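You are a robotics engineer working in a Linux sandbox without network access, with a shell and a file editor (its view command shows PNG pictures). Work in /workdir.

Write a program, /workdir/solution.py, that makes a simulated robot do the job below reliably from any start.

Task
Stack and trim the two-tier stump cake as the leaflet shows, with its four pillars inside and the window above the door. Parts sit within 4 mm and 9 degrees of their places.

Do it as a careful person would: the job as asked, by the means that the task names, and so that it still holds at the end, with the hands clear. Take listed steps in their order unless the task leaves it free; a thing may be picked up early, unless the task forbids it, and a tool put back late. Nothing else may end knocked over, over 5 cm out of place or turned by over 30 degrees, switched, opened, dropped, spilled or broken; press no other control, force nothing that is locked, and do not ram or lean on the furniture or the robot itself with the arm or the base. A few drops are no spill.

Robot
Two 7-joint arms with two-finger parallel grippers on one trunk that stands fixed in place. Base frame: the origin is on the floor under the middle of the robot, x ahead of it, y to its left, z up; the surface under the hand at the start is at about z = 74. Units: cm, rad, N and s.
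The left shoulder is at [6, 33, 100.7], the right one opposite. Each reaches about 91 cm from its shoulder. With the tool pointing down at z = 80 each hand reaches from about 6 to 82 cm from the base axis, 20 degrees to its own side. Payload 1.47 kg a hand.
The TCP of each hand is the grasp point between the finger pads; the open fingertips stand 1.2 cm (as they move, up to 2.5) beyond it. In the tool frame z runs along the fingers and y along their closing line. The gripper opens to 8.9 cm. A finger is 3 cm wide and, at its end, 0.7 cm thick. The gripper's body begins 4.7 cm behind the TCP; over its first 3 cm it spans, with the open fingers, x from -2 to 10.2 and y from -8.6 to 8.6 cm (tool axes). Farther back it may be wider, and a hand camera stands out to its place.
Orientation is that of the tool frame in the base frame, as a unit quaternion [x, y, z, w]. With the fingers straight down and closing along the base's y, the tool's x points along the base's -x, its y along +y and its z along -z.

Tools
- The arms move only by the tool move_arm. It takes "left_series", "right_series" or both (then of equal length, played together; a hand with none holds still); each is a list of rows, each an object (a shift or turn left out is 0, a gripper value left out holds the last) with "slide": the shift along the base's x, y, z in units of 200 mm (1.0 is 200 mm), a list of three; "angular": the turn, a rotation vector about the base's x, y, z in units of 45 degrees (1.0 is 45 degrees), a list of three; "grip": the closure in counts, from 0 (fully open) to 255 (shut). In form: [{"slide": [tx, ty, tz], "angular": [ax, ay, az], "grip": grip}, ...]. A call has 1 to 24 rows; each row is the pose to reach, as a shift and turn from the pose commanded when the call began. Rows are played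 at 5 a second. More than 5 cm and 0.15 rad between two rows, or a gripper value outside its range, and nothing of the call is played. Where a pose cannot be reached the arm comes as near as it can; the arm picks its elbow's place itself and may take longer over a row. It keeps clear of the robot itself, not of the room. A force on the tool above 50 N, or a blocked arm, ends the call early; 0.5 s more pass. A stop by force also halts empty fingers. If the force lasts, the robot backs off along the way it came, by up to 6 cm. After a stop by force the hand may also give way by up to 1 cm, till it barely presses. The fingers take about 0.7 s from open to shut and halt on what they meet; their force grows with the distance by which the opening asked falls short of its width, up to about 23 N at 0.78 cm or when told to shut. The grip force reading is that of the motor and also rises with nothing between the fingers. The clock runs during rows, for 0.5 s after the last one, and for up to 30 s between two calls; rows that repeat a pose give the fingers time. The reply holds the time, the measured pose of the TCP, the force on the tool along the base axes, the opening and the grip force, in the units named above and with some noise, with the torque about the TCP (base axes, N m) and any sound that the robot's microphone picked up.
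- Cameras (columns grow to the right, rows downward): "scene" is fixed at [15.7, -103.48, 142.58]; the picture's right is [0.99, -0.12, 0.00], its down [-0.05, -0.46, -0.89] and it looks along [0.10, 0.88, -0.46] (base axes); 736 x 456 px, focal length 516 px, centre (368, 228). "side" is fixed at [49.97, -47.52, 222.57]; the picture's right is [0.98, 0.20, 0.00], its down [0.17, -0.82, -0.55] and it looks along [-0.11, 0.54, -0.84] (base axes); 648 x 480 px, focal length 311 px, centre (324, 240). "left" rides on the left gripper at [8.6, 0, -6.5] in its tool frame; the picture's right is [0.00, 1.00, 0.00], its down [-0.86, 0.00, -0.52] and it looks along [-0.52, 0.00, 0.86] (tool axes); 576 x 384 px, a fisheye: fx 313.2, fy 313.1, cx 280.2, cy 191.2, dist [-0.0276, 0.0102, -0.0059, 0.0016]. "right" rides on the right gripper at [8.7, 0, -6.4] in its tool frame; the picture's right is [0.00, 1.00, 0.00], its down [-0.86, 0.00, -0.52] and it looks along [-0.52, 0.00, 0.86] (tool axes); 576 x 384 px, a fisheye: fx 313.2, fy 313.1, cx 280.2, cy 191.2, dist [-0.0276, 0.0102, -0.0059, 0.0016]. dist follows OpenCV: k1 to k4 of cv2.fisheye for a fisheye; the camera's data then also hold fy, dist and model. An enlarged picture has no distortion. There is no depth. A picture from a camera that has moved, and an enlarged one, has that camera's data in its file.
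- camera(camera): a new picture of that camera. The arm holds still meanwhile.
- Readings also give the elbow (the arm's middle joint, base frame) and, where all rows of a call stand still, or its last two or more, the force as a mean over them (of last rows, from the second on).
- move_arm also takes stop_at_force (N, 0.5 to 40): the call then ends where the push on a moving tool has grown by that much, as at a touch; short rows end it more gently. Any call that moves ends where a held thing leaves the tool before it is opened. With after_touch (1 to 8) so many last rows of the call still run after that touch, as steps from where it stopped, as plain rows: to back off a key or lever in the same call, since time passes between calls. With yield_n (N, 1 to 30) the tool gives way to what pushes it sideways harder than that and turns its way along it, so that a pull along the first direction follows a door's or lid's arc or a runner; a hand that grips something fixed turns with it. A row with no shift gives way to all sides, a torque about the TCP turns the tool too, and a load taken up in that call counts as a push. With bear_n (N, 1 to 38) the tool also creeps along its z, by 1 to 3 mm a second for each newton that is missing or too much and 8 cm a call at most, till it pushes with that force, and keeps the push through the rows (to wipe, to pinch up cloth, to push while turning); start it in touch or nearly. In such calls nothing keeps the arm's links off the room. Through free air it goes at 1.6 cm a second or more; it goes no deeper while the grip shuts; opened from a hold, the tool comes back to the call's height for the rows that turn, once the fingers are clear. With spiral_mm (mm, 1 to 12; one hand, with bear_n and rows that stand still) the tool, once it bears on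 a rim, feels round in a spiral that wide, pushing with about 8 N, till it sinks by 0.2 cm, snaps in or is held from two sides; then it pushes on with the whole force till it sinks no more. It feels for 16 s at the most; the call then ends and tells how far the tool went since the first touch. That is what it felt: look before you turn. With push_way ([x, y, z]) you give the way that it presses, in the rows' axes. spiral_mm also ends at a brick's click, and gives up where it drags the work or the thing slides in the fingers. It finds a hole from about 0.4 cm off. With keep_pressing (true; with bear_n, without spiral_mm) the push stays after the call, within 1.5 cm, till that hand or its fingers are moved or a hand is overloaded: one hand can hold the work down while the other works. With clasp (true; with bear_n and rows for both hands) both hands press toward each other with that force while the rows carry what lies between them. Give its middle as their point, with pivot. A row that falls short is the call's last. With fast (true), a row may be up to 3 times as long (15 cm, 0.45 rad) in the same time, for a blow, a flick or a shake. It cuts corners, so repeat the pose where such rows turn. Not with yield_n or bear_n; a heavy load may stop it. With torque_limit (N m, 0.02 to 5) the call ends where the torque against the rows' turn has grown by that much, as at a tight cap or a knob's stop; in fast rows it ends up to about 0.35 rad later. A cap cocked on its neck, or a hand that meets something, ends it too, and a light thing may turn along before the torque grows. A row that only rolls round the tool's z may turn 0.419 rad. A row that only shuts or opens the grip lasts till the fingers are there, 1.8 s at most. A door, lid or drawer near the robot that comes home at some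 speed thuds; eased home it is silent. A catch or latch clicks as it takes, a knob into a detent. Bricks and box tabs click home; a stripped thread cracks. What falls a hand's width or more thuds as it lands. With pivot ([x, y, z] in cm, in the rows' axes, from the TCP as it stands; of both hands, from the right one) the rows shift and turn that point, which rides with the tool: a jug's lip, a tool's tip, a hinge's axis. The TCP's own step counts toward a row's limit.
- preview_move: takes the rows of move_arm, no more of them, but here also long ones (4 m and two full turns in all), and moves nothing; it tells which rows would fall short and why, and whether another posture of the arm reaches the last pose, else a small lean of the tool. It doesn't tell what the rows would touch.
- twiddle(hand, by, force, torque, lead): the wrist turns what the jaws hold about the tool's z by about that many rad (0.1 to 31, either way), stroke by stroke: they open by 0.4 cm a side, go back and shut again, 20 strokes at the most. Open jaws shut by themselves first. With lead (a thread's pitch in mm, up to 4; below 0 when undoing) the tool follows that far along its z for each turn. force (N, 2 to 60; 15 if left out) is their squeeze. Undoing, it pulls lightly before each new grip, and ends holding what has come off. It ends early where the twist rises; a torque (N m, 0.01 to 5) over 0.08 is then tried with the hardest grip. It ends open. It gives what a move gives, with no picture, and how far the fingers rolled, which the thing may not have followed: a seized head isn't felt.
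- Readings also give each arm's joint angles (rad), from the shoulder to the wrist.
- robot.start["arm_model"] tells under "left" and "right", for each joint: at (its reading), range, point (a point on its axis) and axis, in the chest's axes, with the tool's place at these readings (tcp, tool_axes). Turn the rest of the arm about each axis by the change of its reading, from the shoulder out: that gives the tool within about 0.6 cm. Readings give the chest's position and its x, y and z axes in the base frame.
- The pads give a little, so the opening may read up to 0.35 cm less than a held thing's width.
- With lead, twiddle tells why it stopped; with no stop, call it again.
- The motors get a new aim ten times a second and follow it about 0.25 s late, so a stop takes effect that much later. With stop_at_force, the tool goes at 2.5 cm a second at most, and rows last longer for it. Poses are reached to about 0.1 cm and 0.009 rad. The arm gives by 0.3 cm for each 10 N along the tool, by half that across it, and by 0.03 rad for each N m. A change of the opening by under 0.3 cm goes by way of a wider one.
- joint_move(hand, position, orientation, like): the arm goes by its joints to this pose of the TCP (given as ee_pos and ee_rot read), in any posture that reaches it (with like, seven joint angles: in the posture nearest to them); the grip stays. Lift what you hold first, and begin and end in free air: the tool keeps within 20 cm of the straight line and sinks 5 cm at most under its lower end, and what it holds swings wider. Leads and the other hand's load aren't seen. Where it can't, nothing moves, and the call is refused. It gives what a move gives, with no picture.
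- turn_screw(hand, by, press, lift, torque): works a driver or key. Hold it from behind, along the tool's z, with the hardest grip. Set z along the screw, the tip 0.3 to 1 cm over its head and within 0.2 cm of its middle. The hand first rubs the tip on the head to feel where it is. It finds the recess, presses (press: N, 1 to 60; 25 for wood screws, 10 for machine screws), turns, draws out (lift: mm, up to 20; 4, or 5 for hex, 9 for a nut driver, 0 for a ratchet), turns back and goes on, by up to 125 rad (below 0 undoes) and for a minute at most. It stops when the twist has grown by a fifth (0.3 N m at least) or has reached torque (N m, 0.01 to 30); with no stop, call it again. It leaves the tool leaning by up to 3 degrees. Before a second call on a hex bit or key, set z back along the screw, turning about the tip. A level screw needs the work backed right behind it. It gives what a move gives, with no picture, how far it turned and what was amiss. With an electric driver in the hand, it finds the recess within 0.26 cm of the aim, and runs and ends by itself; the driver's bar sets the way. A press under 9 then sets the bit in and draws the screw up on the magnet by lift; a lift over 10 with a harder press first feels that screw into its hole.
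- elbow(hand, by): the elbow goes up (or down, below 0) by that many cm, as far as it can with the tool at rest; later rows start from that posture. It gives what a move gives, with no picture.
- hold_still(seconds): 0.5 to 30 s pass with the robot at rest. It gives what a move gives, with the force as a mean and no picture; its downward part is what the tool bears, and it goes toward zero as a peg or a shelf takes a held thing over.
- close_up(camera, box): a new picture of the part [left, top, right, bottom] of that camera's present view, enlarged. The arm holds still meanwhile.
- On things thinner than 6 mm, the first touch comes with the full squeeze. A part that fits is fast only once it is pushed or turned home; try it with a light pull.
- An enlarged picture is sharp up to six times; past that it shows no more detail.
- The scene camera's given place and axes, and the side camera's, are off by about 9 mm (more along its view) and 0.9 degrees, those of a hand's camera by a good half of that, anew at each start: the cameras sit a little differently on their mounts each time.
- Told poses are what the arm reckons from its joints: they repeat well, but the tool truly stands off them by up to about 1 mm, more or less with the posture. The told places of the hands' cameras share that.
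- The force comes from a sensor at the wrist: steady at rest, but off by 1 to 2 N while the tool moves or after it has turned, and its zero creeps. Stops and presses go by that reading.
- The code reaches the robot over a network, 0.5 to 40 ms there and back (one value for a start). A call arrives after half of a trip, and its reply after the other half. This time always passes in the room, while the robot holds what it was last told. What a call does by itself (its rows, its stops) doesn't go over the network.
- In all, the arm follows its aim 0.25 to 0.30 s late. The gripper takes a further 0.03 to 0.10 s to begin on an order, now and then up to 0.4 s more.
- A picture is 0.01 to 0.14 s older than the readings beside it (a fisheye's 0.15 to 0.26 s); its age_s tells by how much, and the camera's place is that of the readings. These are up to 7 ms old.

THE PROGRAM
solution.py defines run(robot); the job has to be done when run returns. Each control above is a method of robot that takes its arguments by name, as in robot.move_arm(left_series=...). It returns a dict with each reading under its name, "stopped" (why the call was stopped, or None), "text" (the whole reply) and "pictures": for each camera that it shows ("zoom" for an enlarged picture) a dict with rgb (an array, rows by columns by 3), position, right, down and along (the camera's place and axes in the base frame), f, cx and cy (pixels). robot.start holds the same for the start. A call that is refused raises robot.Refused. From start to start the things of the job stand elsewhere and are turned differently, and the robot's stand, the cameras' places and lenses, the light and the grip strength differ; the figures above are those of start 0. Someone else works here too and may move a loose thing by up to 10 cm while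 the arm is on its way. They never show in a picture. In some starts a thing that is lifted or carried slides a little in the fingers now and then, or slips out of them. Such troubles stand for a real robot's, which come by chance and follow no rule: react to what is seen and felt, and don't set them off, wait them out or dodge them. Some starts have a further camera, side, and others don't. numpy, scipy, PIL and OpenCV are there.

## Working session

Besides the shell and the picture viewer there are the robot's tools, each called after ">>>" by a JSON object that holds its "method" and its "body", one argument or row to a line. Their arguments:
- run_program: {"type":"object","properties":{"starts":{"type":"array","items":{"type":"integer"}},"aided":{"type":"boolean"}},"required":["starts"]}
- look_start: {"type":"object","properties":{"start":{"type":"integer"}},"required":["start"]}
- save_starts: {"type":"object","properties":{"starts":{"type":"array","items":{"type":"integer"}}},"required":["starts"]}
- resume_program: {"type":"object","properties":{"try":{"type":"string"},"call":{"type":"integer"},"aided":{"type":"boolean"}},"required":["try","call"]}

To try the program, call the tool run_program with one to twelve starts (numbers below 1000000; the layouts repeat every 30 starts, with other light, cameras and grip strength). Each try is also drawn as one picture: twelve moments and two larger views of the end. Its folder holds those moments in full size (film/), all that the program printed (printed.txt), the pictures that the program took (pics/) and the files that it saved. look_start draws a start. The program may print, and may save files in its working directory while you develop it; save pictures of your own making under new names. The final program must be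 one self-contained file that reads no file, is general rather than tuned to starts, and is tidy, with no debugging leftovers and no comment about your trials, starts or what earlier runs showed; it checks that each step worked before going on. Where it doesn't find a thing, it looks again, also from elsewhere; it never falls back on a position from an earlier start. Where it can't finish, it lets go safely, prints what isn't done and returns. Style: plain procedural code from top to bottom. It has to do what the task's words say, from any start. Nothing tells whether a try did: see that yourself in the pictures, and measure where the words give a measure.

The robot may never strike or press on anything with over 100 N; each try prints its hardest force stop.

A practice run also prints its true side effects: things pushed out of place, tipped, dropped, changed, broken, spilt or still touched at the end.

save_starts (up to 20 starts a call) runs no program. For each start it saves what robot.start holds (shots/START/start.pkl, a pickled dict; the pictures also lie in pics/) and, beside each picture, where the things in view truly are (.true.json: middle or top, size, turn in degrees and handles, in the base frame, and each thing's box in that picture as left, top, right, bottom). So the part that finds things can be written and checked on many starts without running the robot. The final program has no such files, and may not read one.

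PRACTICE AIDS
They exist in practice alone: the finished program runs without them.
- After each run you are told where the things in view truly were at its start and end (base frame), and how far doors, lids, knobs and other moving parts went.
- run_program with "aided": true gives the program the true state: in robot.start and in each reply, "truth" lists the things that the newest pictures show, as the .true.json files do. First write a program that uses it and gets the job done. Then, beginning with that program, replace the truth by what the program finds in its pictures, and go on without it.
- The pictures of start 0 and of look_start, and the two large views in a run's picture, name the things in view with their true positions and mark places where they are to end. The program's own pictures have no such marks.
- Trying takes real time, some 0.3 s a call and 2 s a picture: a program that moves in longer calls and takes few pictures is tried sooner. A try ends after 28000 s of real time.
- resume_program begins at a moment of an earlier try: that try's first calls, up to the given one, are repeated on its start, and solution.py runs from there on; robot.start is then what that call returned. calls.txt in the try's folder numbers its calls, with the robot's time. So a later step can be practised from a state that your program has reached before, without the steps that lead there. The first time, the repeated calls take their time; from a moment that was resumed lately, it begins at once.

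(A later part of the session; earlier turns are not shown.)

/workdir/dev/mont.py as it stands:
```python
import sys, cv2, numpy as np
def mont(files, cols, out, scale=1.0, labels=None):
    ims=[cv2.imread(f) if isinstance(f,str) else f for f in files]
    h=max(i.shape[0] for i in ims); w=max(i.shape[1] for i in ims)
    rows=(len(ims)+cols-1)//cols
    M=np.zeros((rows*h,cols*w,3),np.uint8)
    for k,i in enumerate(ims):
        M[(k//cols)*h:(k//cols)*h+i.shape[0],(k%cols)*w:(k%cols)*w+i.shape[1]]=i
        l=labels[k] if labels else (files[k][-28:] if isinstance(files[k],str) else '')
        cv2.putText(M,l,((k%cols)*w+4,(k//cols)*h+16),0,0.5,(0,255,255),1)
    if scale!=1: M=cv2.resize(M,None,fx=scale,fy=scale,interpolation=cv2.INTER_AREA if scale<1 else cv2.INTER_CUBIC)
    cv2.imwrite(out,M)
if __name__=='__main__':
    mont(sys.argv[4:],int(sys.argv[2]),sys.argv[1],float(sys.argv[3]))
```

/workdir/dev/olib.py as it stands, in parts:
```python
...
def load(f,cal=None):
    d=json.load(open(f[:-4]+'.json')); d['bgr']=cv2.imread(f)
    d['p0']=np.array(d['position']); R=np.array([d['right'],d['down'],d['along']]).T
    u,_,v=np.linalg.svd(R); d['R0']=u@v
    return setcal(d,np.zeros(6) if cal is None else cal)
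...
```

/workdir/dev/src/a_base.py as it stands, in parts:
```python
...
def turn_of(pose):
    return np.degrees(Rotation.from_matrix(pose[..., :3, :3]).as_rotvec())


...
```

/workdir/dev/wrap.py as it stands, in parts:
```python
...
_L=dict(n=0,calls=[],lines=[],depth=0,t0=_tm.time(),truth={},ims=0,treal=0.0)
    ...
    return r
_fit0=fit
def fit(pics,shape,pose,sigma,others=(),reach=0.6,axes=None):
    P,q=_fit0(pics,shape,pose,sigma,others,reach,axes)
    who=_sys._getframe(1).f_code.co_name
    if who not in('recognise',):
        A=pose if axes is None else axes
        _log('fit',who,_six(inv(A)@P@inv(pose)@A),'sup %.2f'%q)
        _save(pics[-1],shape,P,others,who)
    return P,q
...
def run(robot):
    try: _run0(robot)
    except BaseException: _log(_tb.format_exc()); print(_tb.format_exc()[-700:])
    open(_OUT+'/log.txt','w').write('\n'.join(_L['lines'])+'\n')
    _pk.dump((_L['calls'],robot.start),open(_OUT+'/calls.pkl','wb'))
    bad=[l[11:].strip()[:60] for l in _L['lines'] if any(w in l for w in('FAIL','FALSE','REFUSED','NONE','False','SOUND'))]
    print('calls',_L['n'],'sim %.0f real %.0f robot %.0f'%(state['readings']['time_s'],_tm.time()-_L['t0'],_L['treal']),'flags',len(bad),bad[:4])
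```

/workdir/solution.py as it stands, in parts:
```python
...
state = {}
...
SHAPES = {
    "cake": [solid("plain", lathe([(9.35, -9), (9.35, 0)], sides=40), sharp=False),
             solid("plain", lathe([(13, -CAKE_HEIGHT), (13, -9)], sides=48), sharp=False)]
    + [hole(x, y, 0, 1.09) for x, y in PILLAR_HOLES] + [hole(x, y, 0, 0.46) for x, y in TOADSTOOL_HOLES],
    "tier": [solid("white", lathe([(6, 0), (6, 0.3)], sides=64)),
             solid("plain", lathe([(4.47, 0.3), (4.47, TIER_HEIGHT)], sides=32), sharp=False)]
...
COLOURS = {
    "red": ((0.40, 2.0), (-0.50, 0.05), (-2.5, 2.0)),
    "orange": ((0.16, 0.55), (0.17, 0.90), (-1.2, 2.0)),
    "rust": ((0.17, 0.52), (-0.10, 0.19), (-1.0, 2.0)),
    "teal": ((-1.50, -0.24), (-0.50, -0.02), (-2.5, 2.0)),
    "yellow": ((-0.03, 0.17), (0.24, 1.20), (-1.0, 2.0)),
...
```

```bash
cd /workdir; ls runs; ls runs/008_start1 | head -150 | tr '\n' ' '; echo; cat runs/008_start1/log.txt | cut -c1-190
```

```text
002_start0
003_start0
004_start1
005_start1
006_start1
007_start1
008_start1
calls.pkl calls.txt f0004_calibrate.jpg f0007_calibrate.jpg f0010_calibrate.jpg f0013_calibrate.jpg f0016_calibrate.jpg f0019_calibrate.jpg f0024_calibrate.jpg f0027_calibrate.jpg f0030_calibrate.jpg f0033_calibrate.jpg f0036_calibrate.jpg f0039_calibrate.jpg f0059_rec0.jpg f0059_rec1.jpg f0059_rec2.jpg f0059_rec3.jpg f0059_rec4.jpg f0059_rec5.jpg f0065_take.jpg f0085_rec10.jpg f0085_rec11.jpg f0085_rec12.jpg f0085_rec13.jpg f0085_rec6.jpg f0085_rec7.jpg f0085_rec8.jpg f0085_rec9.jpg f0091_take.jpg f0101_measure_base.jpg f0103_measure_held.jpg f0112_sits.jpg f0116_take.jpg f0126_measure_base.jpg f0128_measure_held.jpg f0137_sits.jpg f0140_take.jpg f0148_measure_base.jpg f0150_measure_held.jpg f0161_sits.jpg f0165_take.jpg f0174_measure_base.jpg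 f0176_measure_held.jpg f0192_measure_base.jpg f0194_measure_held.jpg f0210_measure_base.jpg f0212_measure_held.jpg f0230_measure_held.jpg f0255_rec14.jpg f0255_rec15.jpg f0255_rec16.jpg f0255_rec17.jpg f0255_rec18.jpg f0255_rec19.jpg f0255_rec20.jpg f0255_rec21.jpg f0255_rec22.jpg f0263_rec23.jpg f0267_take.jpg f0276_measure_base.jpg f0279_measure_base.jpg f0282_measure_base.jpg f0286_measure_held.jpg f0295_rec24.jpg f0299_take.jpg f0308_measure_base.jpg f0311_measure_held.jpg f0318_sits.jpg f0326_measure_tier.jpg f0330_take.jpg f0340_measure_base.jpg f0343_measure_held.jpg f0358_sits.jpg f0366_rec25.jpg f0370_take.jpg f0379_measure_base.jpg f0381_measure_base.jpg f0383_measure_base.jpg f0387_measure_held.jpg f0397_rec26.jpg f0401_take.jpg f0410_measure_base.jpg f0412_measure_base.jpg f0414_measure_base.jpg f0418_measure_held.jpg f0428_rec27.jpg f0432_take.jpg f0441_measure_base.jpg f0443_measure_base.jpg f0445_measure_base.jpg f0449_measure_held.jpg f0459_rec28.jpg f0463_take.jpg f0472_measure_base.jpg f0474_measure_base.jpg f0476_measure_base.jpg f0480_measure_held.jpg f0489_rec29.jpg f0493_take.jpg f0502_measure_base.jpg f0504_measure_base.jpg f0506_measure_base.jpg f0510_measure_held.jpg f0520_rec30.jpg f0524_take.jpg f0533_measure_base.jpg f0535_measure_base.jpg f0537_measure_base.jpg f0541_measure_held.jpg f0551_rec31.jpg f0555_take.jpg f0564_measure_base.jpg f0566_measure_base.jpg f0568_measure_base.jpg f0572_measure_held.jpg f0581_rec32.jpg f0585_take.jpg f0594_measure_base.jpg f0596_measure_base.jpg f0598_measure_base.jpg f0602_measure_held.jpg film film.png log.txt pics printed.txt solution.py 
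   0     0 find_tier -> cake [46.2, -4.4, 84.2] h-92.5 t0.0 0.84
   0     0 find_leaflet -> [64.7, -9.4, 74.0] h0.0 t0.0
   4     6  fit calibrate [0.08, -0.09, 0.17, 0.2, 0.4, 0.3] sup 1.00
   7    10  fit calibrate [0.04, 0.09, 0.34, -0.5, -0.4, 0.4] sup 1.00
  10    13  fit calibrate [-0.17, 0.15, 0.16, -0.0, -0.1, 0.2] sup 1.00
  13    16  fit calibrate [0.03, -0.11, -0.09, -0.5, -0.1, 0.5] sup 1.00
  16    20  fit calibrate [0.09, -0.17, 0.57, -0.1, -0.3, 0.1] sup 1.00
  19    26  fit calibrate [-0.2, -0.0, 0.49, -0.3, 0.4, 0.0] sup 1.00
  19    26 calibrate -> right [46.47, -4.82, 84.2] h-92.2 t0.0 mount [-0.33, 0.4, 0.43, 0.3, -0.1, -0.1]
  24    33  fit calibrate [0.08, -0.0, -0.01, -0.4, 0.9, 0.5] sup 1.00
  27    38  fit calibrate [-0.06, 0.21, 0.19, -0.6, -0.2, 0.6] sup 1.00
  30    43  fit calibrate [-0.17, -0.0, 0.17, 0.3, 0.2, 0.9] sup 1.00
  33    46  fit calibrate [-0.01, -0.07, 0.13, -0.2, -0.7, 0.6] sup 1.00
  36    50  fit calibrate [0.03, 0.02, 0.18, -0.8, -0.3, 0.9] sup 1.00
  39    55  fit calibrate [0.06, 0.12, -0.01, -0.7, 0.6, 0.3] sup 1.00
  39    55 calibrate -> left [46.3, -4.92, 84.11] h-92.0 t0.0 mount [0.15, -0.14, 0.19, 0.4, -0.2, 0.1]
  39    55 take_stock 
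  59    84  find_tier -> cake [46.4, -4.8, 84.2] h-92.5 t0.0 0.77
  59    84  find_tier -> tier [51.0, -36.0, 78.0] h-95.0 t0.0 0.78
  59    84  find_ring -> [51.0, -36.0, 74.0] h0.0 t0.0
  59    84  find_rack -> [56.8, 22.4, 74.0] h-86.0 t0.0 0.83
  59    84  find_leaflet -> [64.47, -7.82, 74.0] h0.0 t0.0
  59    84  find_boards -> [('[38.3, 20.1, 74.0] h90.0 t0.0', [10.0, 10.0]), ('[39.16, -32.16, 74.0] h89.1 t0.0', [24.2, 10.2])]
  59    84  recognise -> door [40.75, 29.32, 76.84] h-159.0 t0.3 0.61 n4
  59    84  recognise -> fungus [35.59, -32.45, 75.49] h175.5 t3.1 0.43 n4
  59    84  recognise -> fungus [38.55, -51.74, 74.69] h-146.6 t1.6 0.51 n3
  59    84  recognise -> fungus [28.08, -40.75, 74.65] h-78.5 t2.2 0.43 n2
  59    84  recognise -> toadstool [31.16, 13.73, 74.96] h-67.4 t73.8 0.37 n5
  59    84  recognise -> toadstool [45.13, 37.4, 74.96] h-149.6 t74.6 0.60 n3
  59    84 fit_part === pillar
  59    84  plan_for -> left fam0 c1.8 final True w3.0 pick [59.05, 30.38, 84.55] h-101.0 t180.0 put [50.75, -2.88, 85.25] h-137.2 t180.0
  65   104   fit take [0.23, -0.42, -0.0, 0.1, -0.2, 0.0] sup 0.41
  65   104  take -> False open 2.95 at [59.05, 30.38, 74.5] h-86.0 t0.0
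  65   104   take_stock 
  85   130    find_tier -> cake [46.4, -4.8, 84.2] h-92.5 t0.0 0.78
  85   130    find_tier -> tier [50.97, -36.0, 78.0] h-95.0 t0.0 0.77
  85   130    find_rack -> [56.77, 22.8, 74.0] h-86.0 t0.0 0.87
  85   130    find_boards -> [('[38.27, 20.2, 74.0] h90.0 t0.0', [10.2, 10.0]), ('[39.77, -32.0, 74.0] h90.0 t0.0', [24.2, 11.4])]
  85   130    recognise -> door [40.77, 29.34, 76.92] h-160.1 t0.9 0.59 n3
  85   130    recognise -> fungus [35.54, -32.37, 75.36] h174.4 t2.4 0.46 n4
  85   130    recognise -> fungus [38.57, -51.71, 74.66] h-147.0 t1.7 0.47 n3
  85   130    recognise -> fungus [24.62, -41.53, 74.6] h86.2 t2.9 0.12 n2
  85   130    recognise -> fungus [33.14, -36.3, 73.67] h172.7 t13.2 0.21 n1
  85   130    recognise -> toadstool [31.65, 13.68, 75.35] h-57.8 t81.2 0.33 n3
  85   130    recognise -> toadstool [45.14, 37.34, 75.33] h-148.9 t77.4 0.58 n2
  85   130    recognise -> toadstool [28.56, 17.84, 71.51] h-80.3 t22.5 0.12 n3
  85   130  plan_for -> left fam0 c1.4 final True w3.0 pick [59.38, 25.59, 84.55] h-101.0 t180.0 put [50.75, -2.88, 85.25] h-137.2 t180.0
  91   152   fit take [0.21, 0.61, 0.01, -0.1, 0.4, 0.0] sup 0.85
  97   162  take -> True open 1.76 at [59.56, 26.19, 74.51] h-86.0 t0.4
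 101   168   fit measure_base [0.09, 0.02, 0.02, -0.0, 0.0, 0.2] sup 1.00
 103   170   fit measure_held [-0.04, -0.07, 0.0, -0.5, -0.4, -0.4] sup 0.85
 109   183   push_in -> True end [-0.01, -0.05, 1.98, -0.3, 0.1, -0.1]
 112   187   fit sits [-0.08, -0.02, 0.07, 0.1, -0.2, -0.0] sup 0.79
 112   187 fit_part === pillar
 112   187  plan_for -> left fam0 c1.4 final True w3.0 pick [59.74, 20.4, 84.55] h-101.0 t180.0 put [50.62, -7.16, 85.27] h-151.9 t180.0
 116   191   fit take [-0.02, 0.6, 0.01, -0.1, 0.4, -0.0] sup 0.85
 122   201  take -> True open 1.76 at [59.69, 20.99, 74.51] h-86.0 t0.4
 126   206   fit measure_base [-0.07, -0.02, -0.01, -0.0, 0.0, -0.0] sup 1.00
 128   208   fit measure_held [-0.08, -0.09, 0.01, -0.6, -0.2, 1.6] sup 0.86
 134   222    stop touch 3 [50.55, -7.08, 87.35] F [2.1, -0.8, -1.2]
 134   222   push_in -> True end [-0.08, 0.01, 2.01, -0.1, 0.2, -0.3]
 137   225   fit sits [0.02, -0.08, 0.09, 0.2, 0.0, 0.0] sup 0.79
 137   225 fit_part === pillar
 137   225  plan_for -> left fam0 c1.4 final True w3.0 pick [60.11, 15.21, 84.55] h-116.0 t180.0 put [46.54, -2.74, 85.27] h-152.0 t179.9
 140   230   fit take [-0.25, 0.62, 0.01, 0.2, 0.3, 0.0] sup 0.88
 146   240  take -> True open 1.67 at [59.83, 15.84, 74.51] h-86.0 t0.4
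 148   243   fit measure_base [-0.04, 0.03, -0.01, -0.0, -0.0, 0.1] sup 1.00
 150   244   fit measure_held [-0.0, -0.03, 0.06, -0.3, -0.1, 0.7] sup 0.86
 155   256    stop touch 4 [46.52, -2.68, 88.11] F [2.1, -1.4, -1.2]
 158   261   push_in -> True end [-0.02, 0.04, 1.96, 0.1, 0.1, 0.2]
 161   264   fit sits [-0.01, -0.12, 0.08, 0.3, -0.1, -0.0] sup 0.83
 161   264 fit_part === pillar
 161   264  plan_for -> left fam0 c3.4 final True w3.0 pick [59.02, 30.78, 84.55] h-101.0 t180.0 put [46.42, -6.9, 85.25] h-136.9 t179.9
 165   269   fit take [0.44, 0.63, 0.0, -0.1, 0.4, 0.0] sup 0.85
 171   279  take -> True open 1.76 at [59.43, 31.4, 74.51] h-86.0 t0.4
 174   282   fit measure_base [0.01, -0.0, 0.03, -0.0, 0.0, 0.0] sup 1.00
 176   284   fit measure_held [-0.03, -0.04, -0.16, -0.2, 0.3, 0.1] sup 0.72
 176   284   fit measure_held [0.35, -0.02, 0.36, -0.0, -5.8, -2.2] sup 0.73
 176   284   fit measure_held [-0.19, -0.03, -0.04, 0.3, -4.7, -0.2] sup 0.70
 176   284   fit measure_held [0.36, -0.05, -0.44, -0.2, 6.4, -0.8] sup 0.73
 176   284   fit measure_held [-0.24, -0.01, -0.54, 0.1, -2.0, -0.4] sup 0.69
 176   284   fit measure_held [0.3, -0.02, 0.09, -0.1, 2.1, 0.6] sup 0.73
 176   284   fit measure_held [-0.03, -0.05, -0.16, -0.1, 0.4, 0.1] sup 0.72
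 176   284   fit measure_held [-0.03, -0.03, -0.16, -0.2, 0.3, 0.1] sup 0.72
 180   291    stop touch 4 [46.89, -6.48, 94.18] F [-0.1, 0.0, 0.5]
 182   293    stop touch 4 [46.86, -6.48, 94.17] F [-0.3, 0.3, 0.5]
 184   295    stop touch 4 [46.83, -6.5, 94.16] F [-0.2, 0.3, 0.3]
 186   297    stop touch 4 [46.84, -6.55, 94.17] F [0.0, -0.1, 0.2]
 188   299    stop touch 4 [46.83, -6.45, 94.19] F [-0.2, 0.0, 0.3]
 189   300   push_in -> False end [0.0, 0.03, 8.08, 0.3, -0.1, 0.2]
 192   303   fit measure_base [0.0, 0.02, 0.02, -0.0, -0.0, -0.0] sup 1.00
 194   305   fit measure_held [0.01, 0.05, -0.0, -0.4, -0.2, 0.3] sup 0.67
 194   305   fit measure_held [-0.07, 0.03, -0.25, -0.6, -1.0, -0.8] sup 0.58
 194   305   fit measure_held [-0.15, 0.05, -0.01, 0.8, -2.1, 2.9] sup 0.58
 194   305   fit measure_held [0.04, 0.05, -0.02, -0.4, 11.6, 0.4] sup 0.67
 194   305   fit measure_held [-0.33, 0.01, -0.31, -0.5, -1.6, 1.0] sup 0.67
 194   305   fit measure_held [0.44, 0.03, 0.19, -0.4, 0.8, -1.3] sup 0.60
 194   305   fit measure_held [0.01, -0.03, -0.01, -1.4, -0.3, -1.9] sup 0.68
 194   305   fit measure_held [0.02, 0.13, -0.01, 0.8, -0.4, 2.0] sup 0.64
 198   313    stop touch 4 [46.85, -6.41, 94.18] F [0.0, 0.1, 0.5]
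 200   315    stop touch 4 [46.83, -6.44, 94.16] F [-0.2, -0.1, 0.2]
 202   316    stop touch 4 [46.84, -6.44, 94.17] F [0.0, 0.7, 1.8]
 204   318    stop touch 4 [46.86, -6.45, 94.15] F [0.1, -0.2, 0.3]
 206   320    stop touch 4 [46.85, -6.43, 94.13] F [0.3, 0.1, 0.1]
 207   321   push_in -> False end [0.07, -0.03, 8.02, -0.0, -0.1, 0.2]
 210   325   fit measure_base [0.0, -0.03, -0.04, -0.0, -0.0, -0.0] sup 1.00
 212   327   fit measure_held [0.05, -0.08, -0.07, -0.2, -0.2, -0.9] sup 0.68
 212   327   fit measure_held [0.0, -0.08, -0.3, -0.3, -1.2, -1.7] sup 0.59
 212   327   fit measure_held [-0.19, -0.08, 0.03, 0.2, -3.0, 0.1] sup 0.53
 212   327   fit measure_held [0.07, -0.08, -0.08, -0.1, 11.7, -1.2] sup 0.66
 212   327   fit measure_held [-0.36, -0.05, -0.32, -0.1, -1.2, -2.4] sup 0.70
 212   327   fit measure_held [0.46, -0.07, 0.15, -0.3, 1.0, 0.2] sup 0.62
 212   327   fit measure_held [0.06, -0.17, -0.05, -1.4, -0.2, -2.9] sup 0.68
 212   327   fit measure_held [0.05, 0.02, -0.09, 1.0, -0.3, 0.6] sup 0.67
 216   334    stop touch 4 [47.01, -6.14, 94.08] F [0.1, 0.2, 0.7]
 218   336    stop touch 4 [46.87, -6.13, 94.11] F [0.2, 0.1, 0.1]
 220   338    stop touch 4 [46.99, -6.17, 94.1] F [-0.1, 0.0, -0.2]
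 222   340    stop touch 4 [46.89, -6.05, 94.13] F [0.0, 0.0, 0.3]
 224   342    stop touch 4 [47.02, -6.09, 93.98] F [0.0, -0.1, 0.0]
 225   343   push_in -> False end [0.06, -0.05, 8.23, -0.3, -0.1, 0.4]
 226   345  insert -> FALSE
 226   345  set_down [59.43, 31.4, 74.51] h-86.0 t0.4
 230   351   fit measure_held [-0.05, 0.01, 0.07, 0.3, -0.8, -0.4] sup 0.68
 230   351   fit measure_held [-0.26, -0.01, -0.43, 0.0, -0.1, 0.6] sup 0.66
 230   351   fit measure_held [-0.12, -0.0, 0.08, 0.2, -12.3, 0.5] sup 0.68
 230   351   fit measure_held [-0.02, 0.02, 0.05, 0.5, 11.1, -0.8] sup 0.70
 230   351   fit measure_held [-0.34, -0.0, -0.3, 0.1, -2.4, -1.7] sup 0.66
 230   351   fit measure_held [0.37, 0.0, 0.26, 0.1, 0.4, 0.4] sup 0.64
 230   351   fit measure_held [-0.04, -0.12, 0.07, -0.9, -0.8, -4.3] sup 0.68
 230   351   fit measure_held [-0.04, 0.12, 0.07, 1.3, -1.0, 5.1] sup 0.68
 231   353   stop touch 3 [59.47, 32.4, 86.7] F [-0.1, 0.3, -0.1]
 235   359   inspect -> FALSE
 235   359   take_stock 
 255   383    find_tier -> cake [46.6, -4.8, 84.2] h-92.5 t0.0 0.73
 255   383    find_tier -> tier [50.97, -36.0, 78.0] h-95.0 t0.0 0.76
 255   383    find_rack -> [56.77, 22.2, 74.0] h-90.0 t0.0 0.98
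 255   383    find_boards -> [('[38.27, 20.1, 74.0] h90.0 t0.0', [10.0, 10.0]), ('[39.24, -32.17, 74.0] h89.3 t0.0', [24.2, 10.2])]
 255   383    recognise -> door [40.78, 29.29, 76.86] h-159.5 t0.0 0.57 n3
 255   383    recognise -> fungus [35.55, -32.48, 75.35] h173.6 t2.4 0.48 n3
 255   383    recognise -> fungus [38.56, -51.79, 74.63] h-146.9 t2.0 0.50 n2
 255   383    recognise -> fungus [28.04, -40.78, 74.57] h-79.4 t5.2 0.35 n2
 255   383    recognise -> toadstool [31.21, 13.73, 75.06] h-64.5 t73.1 0.37 n5
 255   383    recognise -> toadstool [45.19, 37.3, 74.98] h-147.6 t74.1 0.63 n3
 255   383    recognise -> pillar [33.05, -23.57, 76.75] h-17.2 t109.4 0.28 n1
 255   383    recognise -> pillar [61.6, 41.85, 73.85] h70.5 t66.1 0.87 n1
 255   383    recognise -> pillar [54.98, 88.72, 75.24] h-86.9 t83.6 0.38 n1
 263   403    recognise -> pillar [61.6, 41.9, 74.74] h70.8 t67.1 0.86 n2
 263   403  plan_for -> left fam96 c10.1 final True w3.0 pick [59.44, 35.68, 79.87] h70.8 t172.9 put [44.35, -6.29, 83.29] h163.1 t120.1
 267   408   fit take [-0.03, -0.02, 0.01, -0.5, 0.2, -0.3] sup 0.99
 273   418  take -> True open 1.73 at [61.58, 41.86, 74.71] h70.4 t66.5
 276   422   fit measure_base [0.0, -0.0, 0.0, 0.0, 0.0, -0.1] sup 0.99
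 277   422    REFUSED joint_move it found no way there; nothing moved
 277   422   free_move -> FAILED left to [44.39, -6.25, 93.94] h163.4 t120.2 from [43.97, -0.8, 104.11] h120.3 t158.0
 279   424   fit measure_base [-0.0, -0.01, 0.01, 0.0, 0.0, 0.0] sup 0.99
 280   424    REFUSED joint_move it found no way there; nothing moved
 280   424   free_move -> FAILED left to [44.38, -6.25, 93.95] h163.4 t120.2 from [43.93, -0.9, 104.12] h120.3 t158.0
 282   426   fit measure_base [0.02, 0.02, 0.01, 0.0, 0.0, 0.0] sup 0.99
 283   426    REFUSED joint_move it found no way there; nothing moved
 283   426   free_move -> FAILED left to [44.39, -6.27, 93.95] h163.4 t120.2 from [43.96, -0.8, 104.02] h120.3 t158.0
 283   426  insert -> FALSE
 283   426  set_down [61.58, 41.86, 74.71] h70.4 t66.5
 286   431   fit measure_held [0.07, -0.05, 0.11, 0.4, -1.9, 0.8] sup 0.95
 288   437   stop touch 2.5 [59.41, 35.43, 79.95] F [-0.1, 0.4, 0.5]
 295   446    recognise -> pillar [61.53, 41.9, 74.84] h70.5 t67.6 0.90 n2
 295   446  plan_for -> left fam96 c10.1 final True w3.0 pick [59.31, 35.64, 79.9] h70.5 t172.4 put [44.36, -6.31, 83.3] h163.0 t120.1
 299   453   fit take [0.01, -0.07, -0.03, -1.0, 0.4, -0.1] sup 1.00
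 305   463  take -> True open 1.73 at [61.53, 41.79, 74.73] h70.3 t66.6
 308   469   fit measure_base [-0.03, 0.0, 0.01, 0.0, 0.0, 0.1] sup 0.98
 311   473   fit measure_held [-0.08, -0.03, 0.06, 0.2, 1.9, 0.8] sup 0.93
 315   480   push_in -> True end [0.0, -0.0, 8.29, 0.1, 0.1, -0.0]
 318   483   fit sits [-0.01, -0.05, -0.01, 0.1, -0.1, -0.0] sup 1.00
 318   483 fit_part === tier
 326   494    find_tier -> tier [50.97, -36.0, 78.0] h-85.0 t0.0 0.89
 326   494    fit measure_tier [-0.06, 0.07, -0.05, 0.5, 0.1, -3.1] sup 0.81
 326   494  plan_for -> right fam13 c0.4 final True w8.9 pick [52.13, -33.82, 82.27] h61.9 t179.5 put [49.87, -2.84, 88.69] h58.1 t179.9
 330   500   fit take [-0.06, 0.05, 0.11, -0.1, 0.3, 0.0] sup 0.99
 337   512  take -> True open 8.12 at [50.98, -35.88, 78.07] h-88.1 t0.2
 340   516   fit measure_base [-0.02, -0.0, -0.05, 0.0, 0.0, -0.3] sup 1.00
 343   519   fit measure_held [-0.21, 0.0, 0.08, -0.8, -0.2, -1.1] sup 0.67
 343   519   fit measure_held [-0.15, -0.17, 0.34, 1.5, -5.9, -5.4] sup 0.70
 343   519   fit measure_held [-0.46, 0.12, 0.31, -2.8, -7.1, 2.2] sup 0.55
 343   519   fit measure_held [-0.2, -0.06, 0.2, -0.2, 9.0, -0.3] sup 0.60
 343   519   fit measure_held [-0.03, -0.03, -0.31, -0.4, 1.8, -1.3] sup 0.51
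 343   519   fit measure_held [0.36, -0.02, 0.15, 0.1, -0.4, 0.5] sup 0.63
 343   519   fit measure_held [-0.08, 0.02, -0.07, -0.3, 1.4, -0.6] sup 0.58
 343   519   fit measure_held [-0.13, -0.0, 0.07, -1.1, 0.1, 10.2] sup 0.61
 346   525    stop touch 2.5 [50.1, -2.88, 90.38] F [0.0, 0.2, -2.8]
 349   531    stop touch 2.5 [50.23, -2.77, 90.34] F [-0.1, 0.1, -2.5]
 354   538    stop touch 3 [49.82, -3.19, 89.96] F [0.0, 0.1, -1.9]
 354   538   push_in -> True end [0.27, -0.26, 0.18, -0.3, -0.1, -0.1]
 358   542   fit sits [-0.08, -0.07, -0.02, -0.1, -0.1, 1.6] sup 0.99
 358   542 fit_part === door
 366   553    recognise -> door [40.77, 29.32, 76.76] h-159.3 t1.1 0.77 n2
 366   553  plan_for -> left fam0 c3.5 final True w5.0 pick [39.98, 31.39, 77.58] h110.6 t164.0 put [35.0, -4.34, 78.81] h177.8 t165.0
 370   561   fit take [-0.1, 0.09, 0.08, 0.9, 0.6, 0.4] sup 0.98
 376   571  take -> True open 3.31 at [40.67, 29.41, 76.83] h-158.9 t0.3
 379   578   fit measure_base [0.05, 0.04, 0.06, -0.0, 0.0, 0.2] sup 1.00
 379   578   free_move -> FAILED left to [31.24, -4.33, 79.44] h177.7 t165.1 from [44.67, -4.41, 97.81] h-180.0 t175.1
 381   580   fit measure_base [0.0, -0.03, 0.0, -0.0, 0.0, -0.0] sup 1.00
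 381   580   free_move -> FAILED left to [31.21, -4.32, 79.44] h177.7 t165.1 from [44.66, -4.59, 97.92] h180.0 t174.9
 383   582   fit measure_base [0.02, 0.01, 0.02, -0.0, 0.0, 0.0] sup 1.00
 383   582   free_move -> FAILED left to [31.22, -4.35, 79.47] h177.7 t165.1 from [44.66, -4.56, 97.91] h-180.0 t175.1
 383   582  insert -> FALSE
 383   582  set_down [40.67, 29.41, 76.83] h-158.9 t0.3
 387   589   fit measure_held [-0.18, -0.25, 0.01, 0.5, 5.0, -0.0] sup 0.85
 389   594   stop touch 2.5 [39.95, 31.84, 77.7] F [0.3, 0.5, -0.1]
 397   604    recognise -> door [40.85, 29.54, 76.75] h-158.6 t0.7 0.86 n2
 397   604  plan_for -> left fam0 c3.0 final True w5.0 pick [40.04, 31.6, 77.58] h111.4 t164.3 put [35.01, -4.45, 78.9] h178.0 t165.1
 401   610   fit take [-0.07, -0.0, 0.03, 1.5, 0.2, 0.0] sup 0.98
 407   621  take -> True open 3.31 at [40.78, 29.53, 76.77] h-158.6 t0.8
 410   627   fit measure_base [-0.01, 0.03, 0.02, -0.0, 0.0, -0.0] sup 1.00
 410   627   free_move -> FAILED left to [31.21, -4.31, 79.5] h177.9 t164.8 from [44.66, -4.56, 97.97] h179.6 t175.2
 412   629   fit measure_base [-0.0, -0.04, -0.01, 0.0, 0.0, 0.0] sup 1.00
 412   629   free_move -> FAILED left to [31.18, -4.31, 79.49] h177.9 t164.8 from [44.69, -4.55, 97.86] h-179.8 t174.8
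 414   631   fit measure_base [-0.01, -0.02, -0.01, 0.0, 0.0, -0.0] sup 1.00
 414   631   free_move -> FAILED left to [31.15, -4.3, 79.48] h177.9 t164.8 from [44.63, -4.57, 97.91] h179.8 t175.2
 414   631  insert -> FALSE
 414   631  set_down [40.78, 29.53, 76.77] h-158.6 t0.8
 418   638   fit measure_held [-0.04, -0.05, -0.09, 1.6, 4.9, 1.5] sup 0.90
 420   643   stop touch 2.5 [39.88, 31.73, 77.72] F [0.2, -0.1, 0.1]
 428   653    recognise -> door [40.81, 29.59, 76.79] h-156.4 t0.8 0.85 n2
 428   653  plan_for -> left fam0 c3.1 final True w5.0 pick [39.92, 31.62, 77.62] h113.6 t164.3 put [34.98, -4.42, 78.9] h178.0 t165.1
 432   659   fit take [-0.1, 0.07, 0.05, 1.1, -0.1, -0.1] sup 0.96
 438   669  take -> True open 3.31 at [40.71, 29.65, 76.83] h-156.5 t0.4
 441   676   fit measure_base [0.02, 0.04, -0.01, 0.0, 0.0, 0.0] sup 1.00
 441   676   free_move -> FAILED left to [31.27, -4.32, 79.58] h177.6 t164.9 from [44.56, -4.47, 97.93] h179.9 t175.2
 443   678   fit measure_base [-0.02, -0.01, 0.0, -0.0, 0.0, 0.0] sup 1.00
 443   678   free_move -> FAILED left to [31.26, -4.29, 79.58] h177.6 t164.9 from [44.69, -4.59, 97.91] h179.9 t175.1
 445   679   fit measure_base [0.01, 0.0, 0.0, -0.0, 0.0, -0.0] sup 1.00
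 445   679   free_move -> FAILED left to [31.26, -4.31, 79.59] h177.6 t164.9 from [44.69, -4.58, 97.91] h179.9 t175.1
 445   679  insert -> FALSE
 445   679  set_down [40.71, 29.65, 76.83] h-156.5 t0.4
 449   687   fit measure_held [-0.2, -0.2, -0.01, 0.6, 5.0, -0.0] sup 0.87
 451   692   stop touch 2.5 [39.89, 32.02, 77.82] F [0.2, 0.7, -0.1]
 459   702    recognise -> door [40.88, 29.8, 76.76] h-155.7 t0.8 0.84 n2
 459   702  plan_for -> left fam0 c3.1 final True w5.0 pick [39.98, 31.82, 77.6] h114.4 t164.3 put [35.01, -4.43, 78.9] h178.0 t165.1
 463   709   fit take [-0.08, 0.01, 0.04, 1.4, -0.0, -0.0] sup 0.95
 469   719  take -> True open 3.31 at [40.8, 29.81, 76.79] h-155.8 t0.6
 472   726   fit measure_base [0.01, 0.03, 0.01, -0.0, 0.0, 0.0] sup 1.00
 472   726   free_move -> FAILED left to [31.19, -4.31, 79.51] h178.1 t164.8 from [44.59, -4.57, 97.94] h179.8 t175.1
 474   728   fit measure_base [0.01, -0.05, -0.01, 0.0, 0.0, -0.0] sup 1.00
 474   728   free_move -> FAILED left to [31.14, -4.31, 79.5] h178.1 t164.8 from [44.71, -4.59, 97.92] h179.8 t175.1
 476   729   fit measure_base [-0.02, 0.0, -0.01, -0.0, 0.0, 0.3] sup 1.00
 476   729   free_move -> FAILED left to [31.14, -4.37, 79.49] h178.3 t164.8 from [44.61, -4.59, 97.92] h-179.8 t175.0
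 476   729  insert -> FALSE
 476   729  set_down [40.8, 29.81, 76.79] h-155.8 t0.6
 480   737   fit measure_held [-0.18, -0.21, -0.08, 0.8, 4.9, 0.4] sup 0.83
 480   737   fit measure_held [-0.44, -0.11, -0.46, 1.9, 2.5, 1.5] sup 0.87
 482   742   stop touch 2.5 [39.67, 32.37, 77.71] F [0.2, 0.0, 0.3]
 489   752    recognise -> door [40.81, 30.23, 76.77] h-152.8 t0.8 0.83 n2
 489   752  plan_for -> left fam0 c3.2 final True w5.0 pick [39.8, 32.2, 77.61] h117.4 t164.4 put [34.98, -4.48, 78.89] h178.2 t165.1
 493   758   fit take [-0.08, 0.03, 0.03, 1.2, -0.0, -0.3] sup 0.96
 499   769  take -> True open 3.31 at [40.73, 30.26, 76.8] h-153.1 t0.5
 502   776   fit measure_base [0.01, 0.05, 0.02, -0.0, 0.0, -0.3] sup 1.00
 502   776   free_move -> FAILED left to [31.19, -4.24, 79.56] h177.7 t165.1 from [44.62, -4.56, 97.93] h-179.9 t175.1
 504   777   fit measure_base [-0.01, -0.02, -0.0, -0.0, 0.0, -0.0] sup 1.00
 504   777   free_move -> FAILED left to [31.16, -4.22, 79.56] h177.7 t165.1 from [44.73, -4.6, 97.88] h179.7 t175.1
 506   779   fit measure_base [0.02, -0.02, -0.01, 0.0, 0.0, 0.0] sup 1.00
 506   779   free_move -> FAILED left to [31.15, -4.25, 79.55] h177.7 t165.1 from [44.64, -4.55, 97.98] h-179.9 t175.1
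 506   779  insert -> FALSE
 506   779  set_down [40.73, 30.26, 76.8] h-153.1 t0.5
 510   787   fit measure_held [-0.22, -0.13, -0.01, 0.6, 4.7, -0.2] sup 0.83
 510   787   fit measure_held [-0.33, -0.1, -0.63, 1.0, 4.1, 0.3] sup 0.75
 510   787   fit measure_held [-0.19, -0.14, -0.05, 0.4, -6.8, -0.3] sup 0.82
 510   787   fit measure_held [-0.22, -0.13, -0.0, 0.5, 16.4, -0.3] sup 0.84
 510   787   fit measure_held [0.17, -0.17, -0.29, 1.8, 4.5, -1.6] sup 0.57
 510   787   fit measure_held [0.07, -0.03, -0.6, 0.9, 25.5, 1.0] sup 0.80
 510   787   fit measure_held [-0.22, 0.0, -0.01, 2.8, 5.0, -12.3] sup 0.78
 510   787   fit measure_held [-0.19, -0.16, -0.05, 0.4, 5.0, 13.8] sup 0.86
 512   792   stop touch 2.5 [39.83, 32.62, 77.73] F [0.1, 0.0, 0.3]
 520   802    recognise -> door [40.86, 30.39, 76.73] h-153.9 t0.9 0.82 n2
 520   802  plan_for -> left fam0 c3.1 final True w5.0 pick [39.89, 32.38, 77.57] h116.3 t164.4 put [34.99, -4.45, 78.9] h178.0 t165.1
 524   808   fit take [-0.06, 0.02, 0.04, 1.4, -0.0, -0.4] sup 0.98
 530   818  take -> True open 3.31 at [40.8, 30.4, 76.75] h-154.3 t0.6
 533   825   fit measure_base [-0.02, 0.01, -0.01, 0.0, 0.0, -0.0] sup 1.00
 533   825   free_move -> FAILED left to [31.19, -4.28, 79.56] h178.1 t165.2 from [44.57, -4.5, 97.93] h179.8 t175.1
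 535   827   fit measure_base [-0.01, -0.0, -0.0, -0.0, 0.0, -0.0] sup 1.00
 535   827   free_move -> FAILED left to [31.19, -4.27, 79.56] h178.1 t165.2 from [44.67, -4.53, 97.9] h179.8 t175.1
 537   828   fit measure_base [0.02, 0.01, 0.01, -0.0, 0.0, -0.0] sup 1.00
 537   828   free_move -> FAILED left to [31.2, -4.29, 79.56] h178.1 t165.2 from [44.63, -4.64, 97.91] h-179.7 t175.1
 537   828  insert -> FALSE
 537   828  set_down [40.8, 30.4, 76.75] h-154.3 t0.6
 541   836   fit measure_held [-0.15, -0.02, -0.1, 1.4, 5.1, 0.9] sup 0.86
 543   841   stop touch 2.5 [39.76, 32.55, 77.77] F [-0.1, 0.0, -0.2]
 551   851    recognise -> door [40.86, 30.43, 76.72] h-152.6 t0.8 0.84 n2
 551   851  plan_for -> left fam0 c3.2 final True w5.0 pick [39.85, 32.4, 77.56] h117.5 t164.3 put [35.01, -4.44, 78.89] h178.0 t165.1
 555   858   fit take [0.01, -0.13, -0.03, 2.2, 0.4, -0.2] sup 0.98
 561   868  take -> True open 3.31 at [40.87, 30.3, 76.68] h-152.8 t1.5
 564   874   fit measure_base [-0.01, 0.01, 0.0, -0.0, 0.0, 0.0] sup 1.00
 564   874   free_move -> FAILED left to [31.19, -4.27, 79.57] h178.2 t165.3 from [44.66, -4.55, 97.98] h-179.9 t175.0
 566   876   fit measure_base [-0.01, -0.02, 0.01, -0.0, 0.0, -0.0] sup 1.00
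 566   876   free_move -> FAILED left to [31.17, -4.26, 79.57] h178.2 t165.3 from [44.66, -4.55, 97.84] h179.7 t175.0
 568   878   fit measure_base [-0.0, -0.01, -0.01, 0.0, 0.0, -0.0] sup 1.00
 568   878   free_move -> FAILED left to [31.17, -4.25, 79.56] h178.2 t165.3 from [44.67, -4.56, 97.94] h-179.9 t175.0
 568   878  insert -> FALSE
 568   878  set_down [40.87, 30.3, 76.68] h-152.8 t1.5
 572   885   fit measure_held [-0.04, -0.05, -0.19, -1.3, 4.4, -1.0] sup 0.84
 572   885   fit measure_held [-0.11, -0.03, -0.86, -0.1, 4.1, 0.2] sup 0.85
 572   885   fit measure_held [-0.03, 0.0, -0.21, 1.9, -7.2, 1.7] sup 0.89
 574   890   stop touch 2.5 [39.88, 32.4, 77.71] F [-0.3, 0.7, 0.5]
 581   900    recognise -> door [41.03, 30.48, 76.78] h-150.0 t0.9 0.81 n2
 581   900  plan_for -> left fam0 c3.4 final True w5.0 pick [39.93, 32.4, 77.62] h120.1 t164.3 put [34.99, -4.41, 78.89] h177.9 t165.1
 585   906   fit take [-0.11, 0.0, 0.01, 1.2, -0.0, -0.1] sup 1.00
 591   916  take -> True open 3.31 at [40.92, 30.49, 76.79] h-150.1 t0.4
 594   922   fit measure_base [0.04, 0.06, 0.02, -0.0, 0.0, 0.0] sup 1.00
 594   922   free_move -> FAILED left to [31.21, -4.34, 79.63] h177.8 t165.2 from [44.56, -4.57, 97.91] h-179.9 t175.1
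 596   924   fit measure_base [-0.02, -0.05, -0.01, 0.0, 0.0, -0.0] sup 1.00
 596   924   free_move -> FAILED left to [31.16, -4.32, 79.61] h177.8 t165.2 from [44.79, -4.62, 97.91] h-179.9 t175.1
 598   926   fit measure_base [-0.01, 0.02, 0.0, -0.0, 0.0, 0.0] sup 1.00
 598   926   free_move -> FAILED left to [31.18, -4.32, 79.61] h177.8 t165.2 from [44.54, -4.57, 97.89] h-179.9 t175.1
 598   926  insert -> FALSE
 598   926  set_down [40.92, 30.49, 76.79] h-150.1 t0.4
 602   934   fit measure_held [-0.21, -0.07, -0.05, 1.6, 5.1, 1.2] sup 0.81
 602   934   fit measure_held [-0.28, -0.03, -0.73, 0.8, 4.8, 0.3] sup 0.86
 604   938   stop touch 2.5 [39.61, 32.75, 77.8] F [0.4, 0.4, 0.1]
 606   942 fit_part -> FAILED
```

```bash
cd /workdir/runs/008_start1; python3 ../../dev/mont.py ../../pics/m1.png 3 0.8 f0065_take.jpg f0091_take.jpg f0103_measure_held.jpg f0176_measure_held.jpg f0343_measure_held.jpg f0387_measure_held.jpg; ls pics | head; python3 -c "
import cv2;print(cv2.imread('f0065_take.jpg').shape)"
```

```text
000_left.json
000_left.png
000_right.json
000_right.png
000_scene.json
000_scene.png
000_side.json
000_side.png
005_zoom.json
005_zoom.png
(576, 576, 3)
```

View /workdir/pics/m1.png

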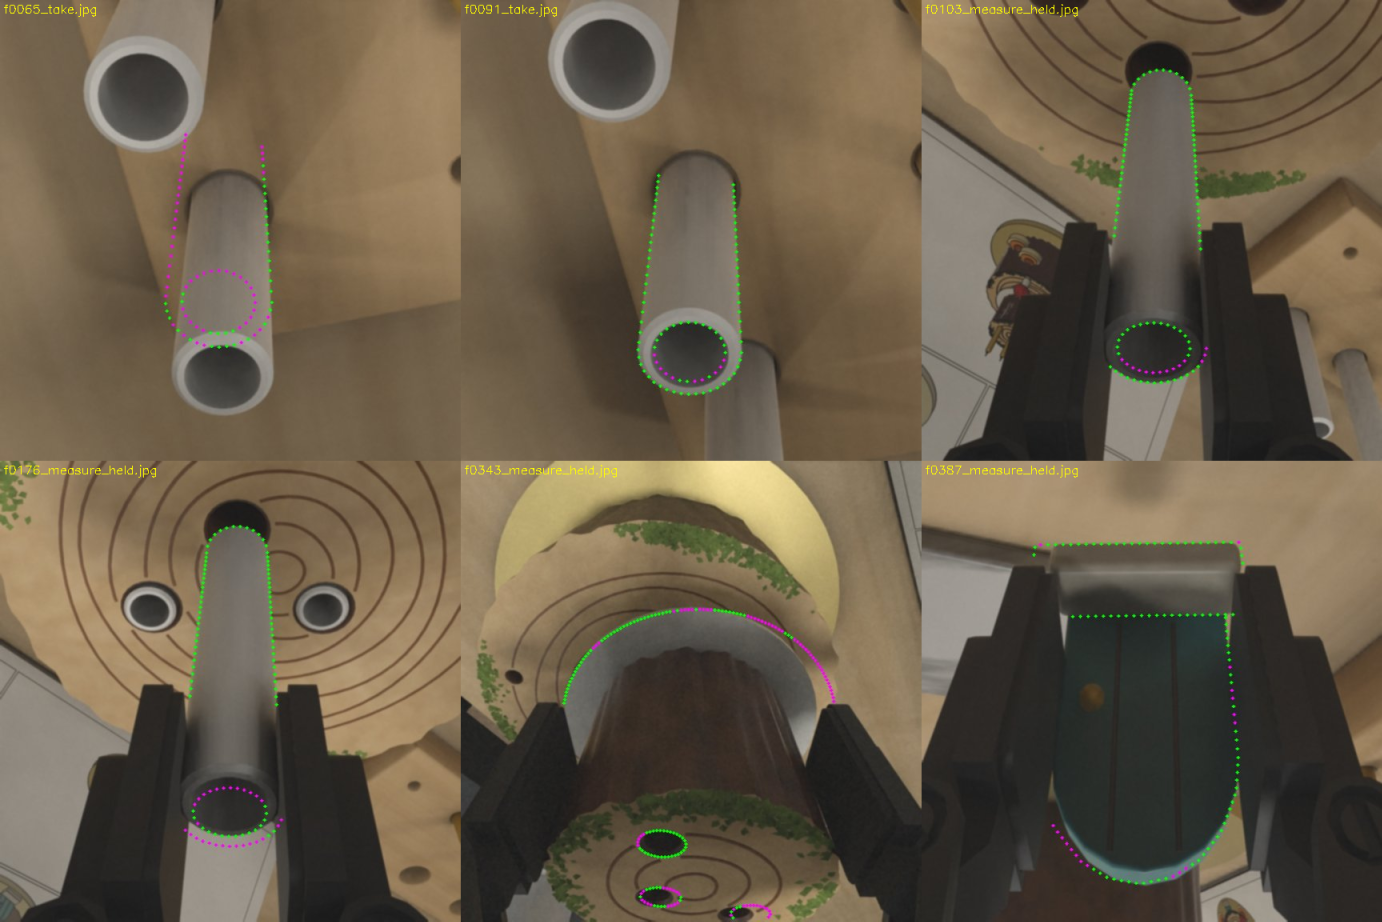

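```bash
cd /workdir/dev; df -h /workdir | tail -1; mkdir -p old; cp -r src old/src008
python3 - <<'E'
import re
s=open('wrap.py').read()
s=s.replace("""    P,q=_fit0(pics,shape,pose,sigma,others,reach,axes)
    who=_sys._getframe(1).f_code.co_name
""","""    P,q=_fit0(pics,shape,pose,sigma,others,reach,axes)
    who=_sys._getframe(1).f_code.co_name
    if who!='recognise' and not any(f['n']==_L['n'] and f['who']==who for f in _L['fits'][-1:]):
        _L['fits'].append(dict(n=_L['n'],who=who,pics=[_slim(p) for p in pics],kind=_kind(shape),pose=pose,sigma=sigma,others=list(others),reach=reach,axes=axes,out=P,q=q,tint=state['table tint']))
""")
s=s.replace("_fit0=fit\n","""_L['fits']=[]
def _slim(p): return {k:v for k,v in p.items() if k!='rgb' and k not in COLOURS}
def _kind(shape): return next((k for k,v in SHAPES.items() if v is shape),shape)
_rp0=read_picture
def read_picture(*a):
    p=_rp0(*a); p['n']=_L['n']; return p
_fit0=fit
""")
s=s.replace("""    _pk.dump((_L['calls'],robot.start),open(_OUT+'/calls.pkl','wb'))
""","""    _pk.dump((_L['calls'],robot.start),open(_OUT+'/calls.pkl','wb'))
    _pk.dump(_L['fits'],open(_OUT+'/fits.pkl','wb'))
""")
open('wrap.py','w').write(s)
E
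cat > replay.py <<'E'
"""replay.py RUN [SRC]: runs a program against the recorded replies of a run"""
import sys,os,pickle,glob,cv2,numpy as np
run=sys.argv[1].rstrip('/'); out=run+'/replay'; os.makedirs(out,exist_ok=True); os.environ['DEVOUT']=out
calls,start=pickle.load(open(run+'/calls.pkl','rb'))
src=''.join(open(f).read() for f in sorted(glob.glob(sys.argv[2]+'/*.py')))+open(os.path.dirname(os.path.abspath(__file__))+'/wrap.py').read() if len(sys.argv)>2 else open(run+'/solution.py').read()
class R:
    class Refused(Exception): pass
    def __init__(s): s.start=start; s.k=0
    def __getattr__(s,name):
        def f(**kw):
            c,_,r=calls[s.k]; s.k+=1
            assert c==name,('diverged',s.k,c,name)
            if isinstance(r,tuple): raise R.Refused(r[1])
            r=dict(r); r['pictures']={a:dict(b,rgb=cv2.imread(run+'/pics/%03d_%s.png'%(s.k+1,a))[...,::-1]) for a,b in r['pictures'].items() if os.path.exists(run+'/pics/%03d_%s.png'%(s.k+1,a))}
            return r
        return f
G={}; exec(compile(src,'sol','exec'),G); G['run'](R())
E
ls ../runs/008_start1/pics | tr '\n' ' ' | cut -c1-900; head -8 ../runs/008_start1/calls.txt | cut -c1-200; grep -n "close_up\|refus" ../runs/008_start1/calls.txt | sed -n '28,40p' | cut -c1-120
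```

```text
/dev/vda        252G  1.7G   80G   2% /
000_left.json 000_left.png 000_right.json 000_right.png 000_scene.json 000_scene.png 000_side.json 000_side.png 005_zoom.json 005_zoom.png 008_zoom.json 008_zoom.png 012_zoom.json 012_zoom.png 015_zoom.json 015_zoom.png 019_zoom.json 019_zoom.png 023_zoom.json 023_zoom.png 029_zoom.json 029_zoom.png 033_zoom.json 033_zoom.png 037_zoom.json 037_zoom.png 040_zoom.json 040_zoom.png 044_zoom.json 044_zoom.png 048_zoom.json 048_zoom.png 051_left.json 051_left.png 055_left.json 055_left.png 059_left.json 059_left.png 065_right.json 065_right.png 068_right.json 068_right.png 072_right.json 072_right.png 080_zoom.json 080_zoom.png 083_left.json 083_left.png 087_left.json 087_left.png 090_left.json 090_left.png 096_right.json 096_right.png 100_right.json 100_right.png 103_right.json 103_right.png 110_zoom.json 110_zoom.png 122_zoom.json 122_zoom.png 124_zoom.json 124_zoom.png 135_zoom.json 135_zo
1 3.0 s joint_move
2 4.2 s move_arm
3 5.8 s move_arm
4 5.9 s close_up
5 8.3 s joint_move
6 9.5 s move_arm
7 9.5 s close_up
8 12.0 s joint_move
176:176 283.5 s close_up
192:192 303.3 s close_up
194:194 305.1 s close_up
210:210 325.2 s close_up
212:212 327.2 s close_up
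230:230 350.7 s close_up
235:235 358.8 s close_up
260:260 398.8 s close_up
263:263 403.2 s close_up
267:267 408.2 s close_up
276:276 422.0 s close_up
278:278 423.8 s close_up
280:280 425.6 s close_up
```

```bash
cd /workdir/dev; python3 - <<'E'
import pickle,glob
calls,start=pickle.load(open('../runs/008_start1/calls.pkl','rb'))
idx=[k+1 for k,c in enumerate(calls) if c[0] in('camera','close_up')]
fs=[f for f in sorted(glob.glob('../runs/008_start1/pics/*.png')) if '000_' not in f]
print(len(idx),len(fs),idx[:12],[f[-14:] for f in fs[:12]],fs[-3:])
print([ (c[0],list(c[2]['pictures'])) for c in calls[:8]])
E
```

```text
127 127 [4, 7, 10, 13, 16, 19, 24, 27, 30, 33, 36, 39] ['s/005_zoom.png', 's/008_zoom.png', 's/012_zoom.png', 's/015_zoom.png', 's/019_zoom.png', 's/023_zoom.png', 's/029_zoom.png', 's/033_zoom.png', 's/037_zoom.png', 's/040_zoom.png', 's/044_zoom.png', 's/048_zoom.png'] ['../runs/008_start1/pics/648_zoom.png', '../runs/008_start1/pics/650_zoom.png', '../runs/008_start1/pics/655_zoom.png']
[('joint_move', []), ('move_arm', []), ('move_arm', []), ('close_up', ['zoom']), ('joint_move', []), ('move_arm', []), ('close_up', ['zoom']), ('joint_move', [])]
```

```bash
cd /workdir/dev; python3 - <<'E'
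s=open('replay.py').read()
s=s.replace("class R:","""files=dict(zip([k+1 for k,c in enumerate(calls) if c[0] in('camera','close_up') and not isinstance(c[2],tuple)],sorted((f for f in glob.glob(run+'/pics/*.png') if '/000_' not in f),key=lambda f:int(os.path.basename(f).split('_')[0]))))
class R:""")
s=s.replace("""cv2.imread(run+'/pics/%03d_%s.png'%(s.k+1,a))[...,::-1]) for a,b in r['pictures'].items() if os.path.exists(run+'/pics/%03d_%s.png'%(s.k+1,a))}""","""cv2.imread(files[s.k])[...,::-1]) for a,b in r['pictures'].items()}""")
open('replay.py','w').write(s)
s=open('dl.py').read()
s+='''
def load_fits(run):
    """recorded fit inputs of a run, with their pictures"""
    run=glob.glob('/workdir/runs/%s*'%run)[0]
    calls,start=pickle.load(open(run+'/calls.pkl','rb'))
    files=dict(zip([k+1 for k,c in enumerate(calls) if c[0] in('camera','close_up') and not isinstance(c[2],tuple)],sorted((f for f in glob.glob(run+'/pics/*.png') if '/000_' not in f),key=lambda f:int(os.path.basename(f).split('_')[0]))))
    fits=pickle.load(open(run+('/fits.pkl' if os.path.exists(run+'/fits.pkl') else '/replay/fits.pkl'),'rb'))
    for f in fits:
        for p in f['pics']: p['file']=files.get(p['n'])
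    return fits
def wake(f):
    state['table tint']=f['tint']
    for p in f['pics']:
        p['rgb']=cv2.GaussianBlur(np.asarray(cv2.imread(p['file'])[...,::-1],np.float32),(0,0),0.6 if p['dist'] is not None else 1.0)
    f['shape']=SHAPES[f['kind']] if isinstance(f['kind'],str) else f['kind']
    return f
def six(D): return np.r_[D[:3,3].round(2),turn_of(D).round(1)]
'''
open('dl.py','w').write(s)
E
time OMP_NUM_THREADS=1 python3 replay.py ../runs/008_start1 old/src008; diff ../runs/008_start1/log.txt ../runs/008_start1/replay/log.txt | head -5; ls -la ../runs/008_start1/replay/*.pkl
```

```text
Not done: door, fungus, fungus, fungus, toadstool, toadstool, candle, candle, candle
calls 608 sim 945 real 87 robot 1 flags 46 ['take -> False open 2.95 at [59.05, 30.38, 74.5] h-86.0 t0.0', 'push_in -> False end [0.0, 0.03, 8.08, 0.3, -0.1, 0.2]', 'push_in -> False end [0.07, -0.03, 8.02, -0.0, -0.1, 0.2]', 'push_in -> False end [0.06, -0.05, 8.23, -0.3, -0.1, 0.4]']
-rw-r--r-- 1 agent agent 5857373 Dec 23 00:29 ../runs/008_start1/replay/calls.pkl
-rw-r--r-- 1 agent agent  272001 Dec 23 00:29 ../runs/008_start1/replay/fits.pkl
real	1m28.061s
user	1m27.318s
sys	0m0.545s
```

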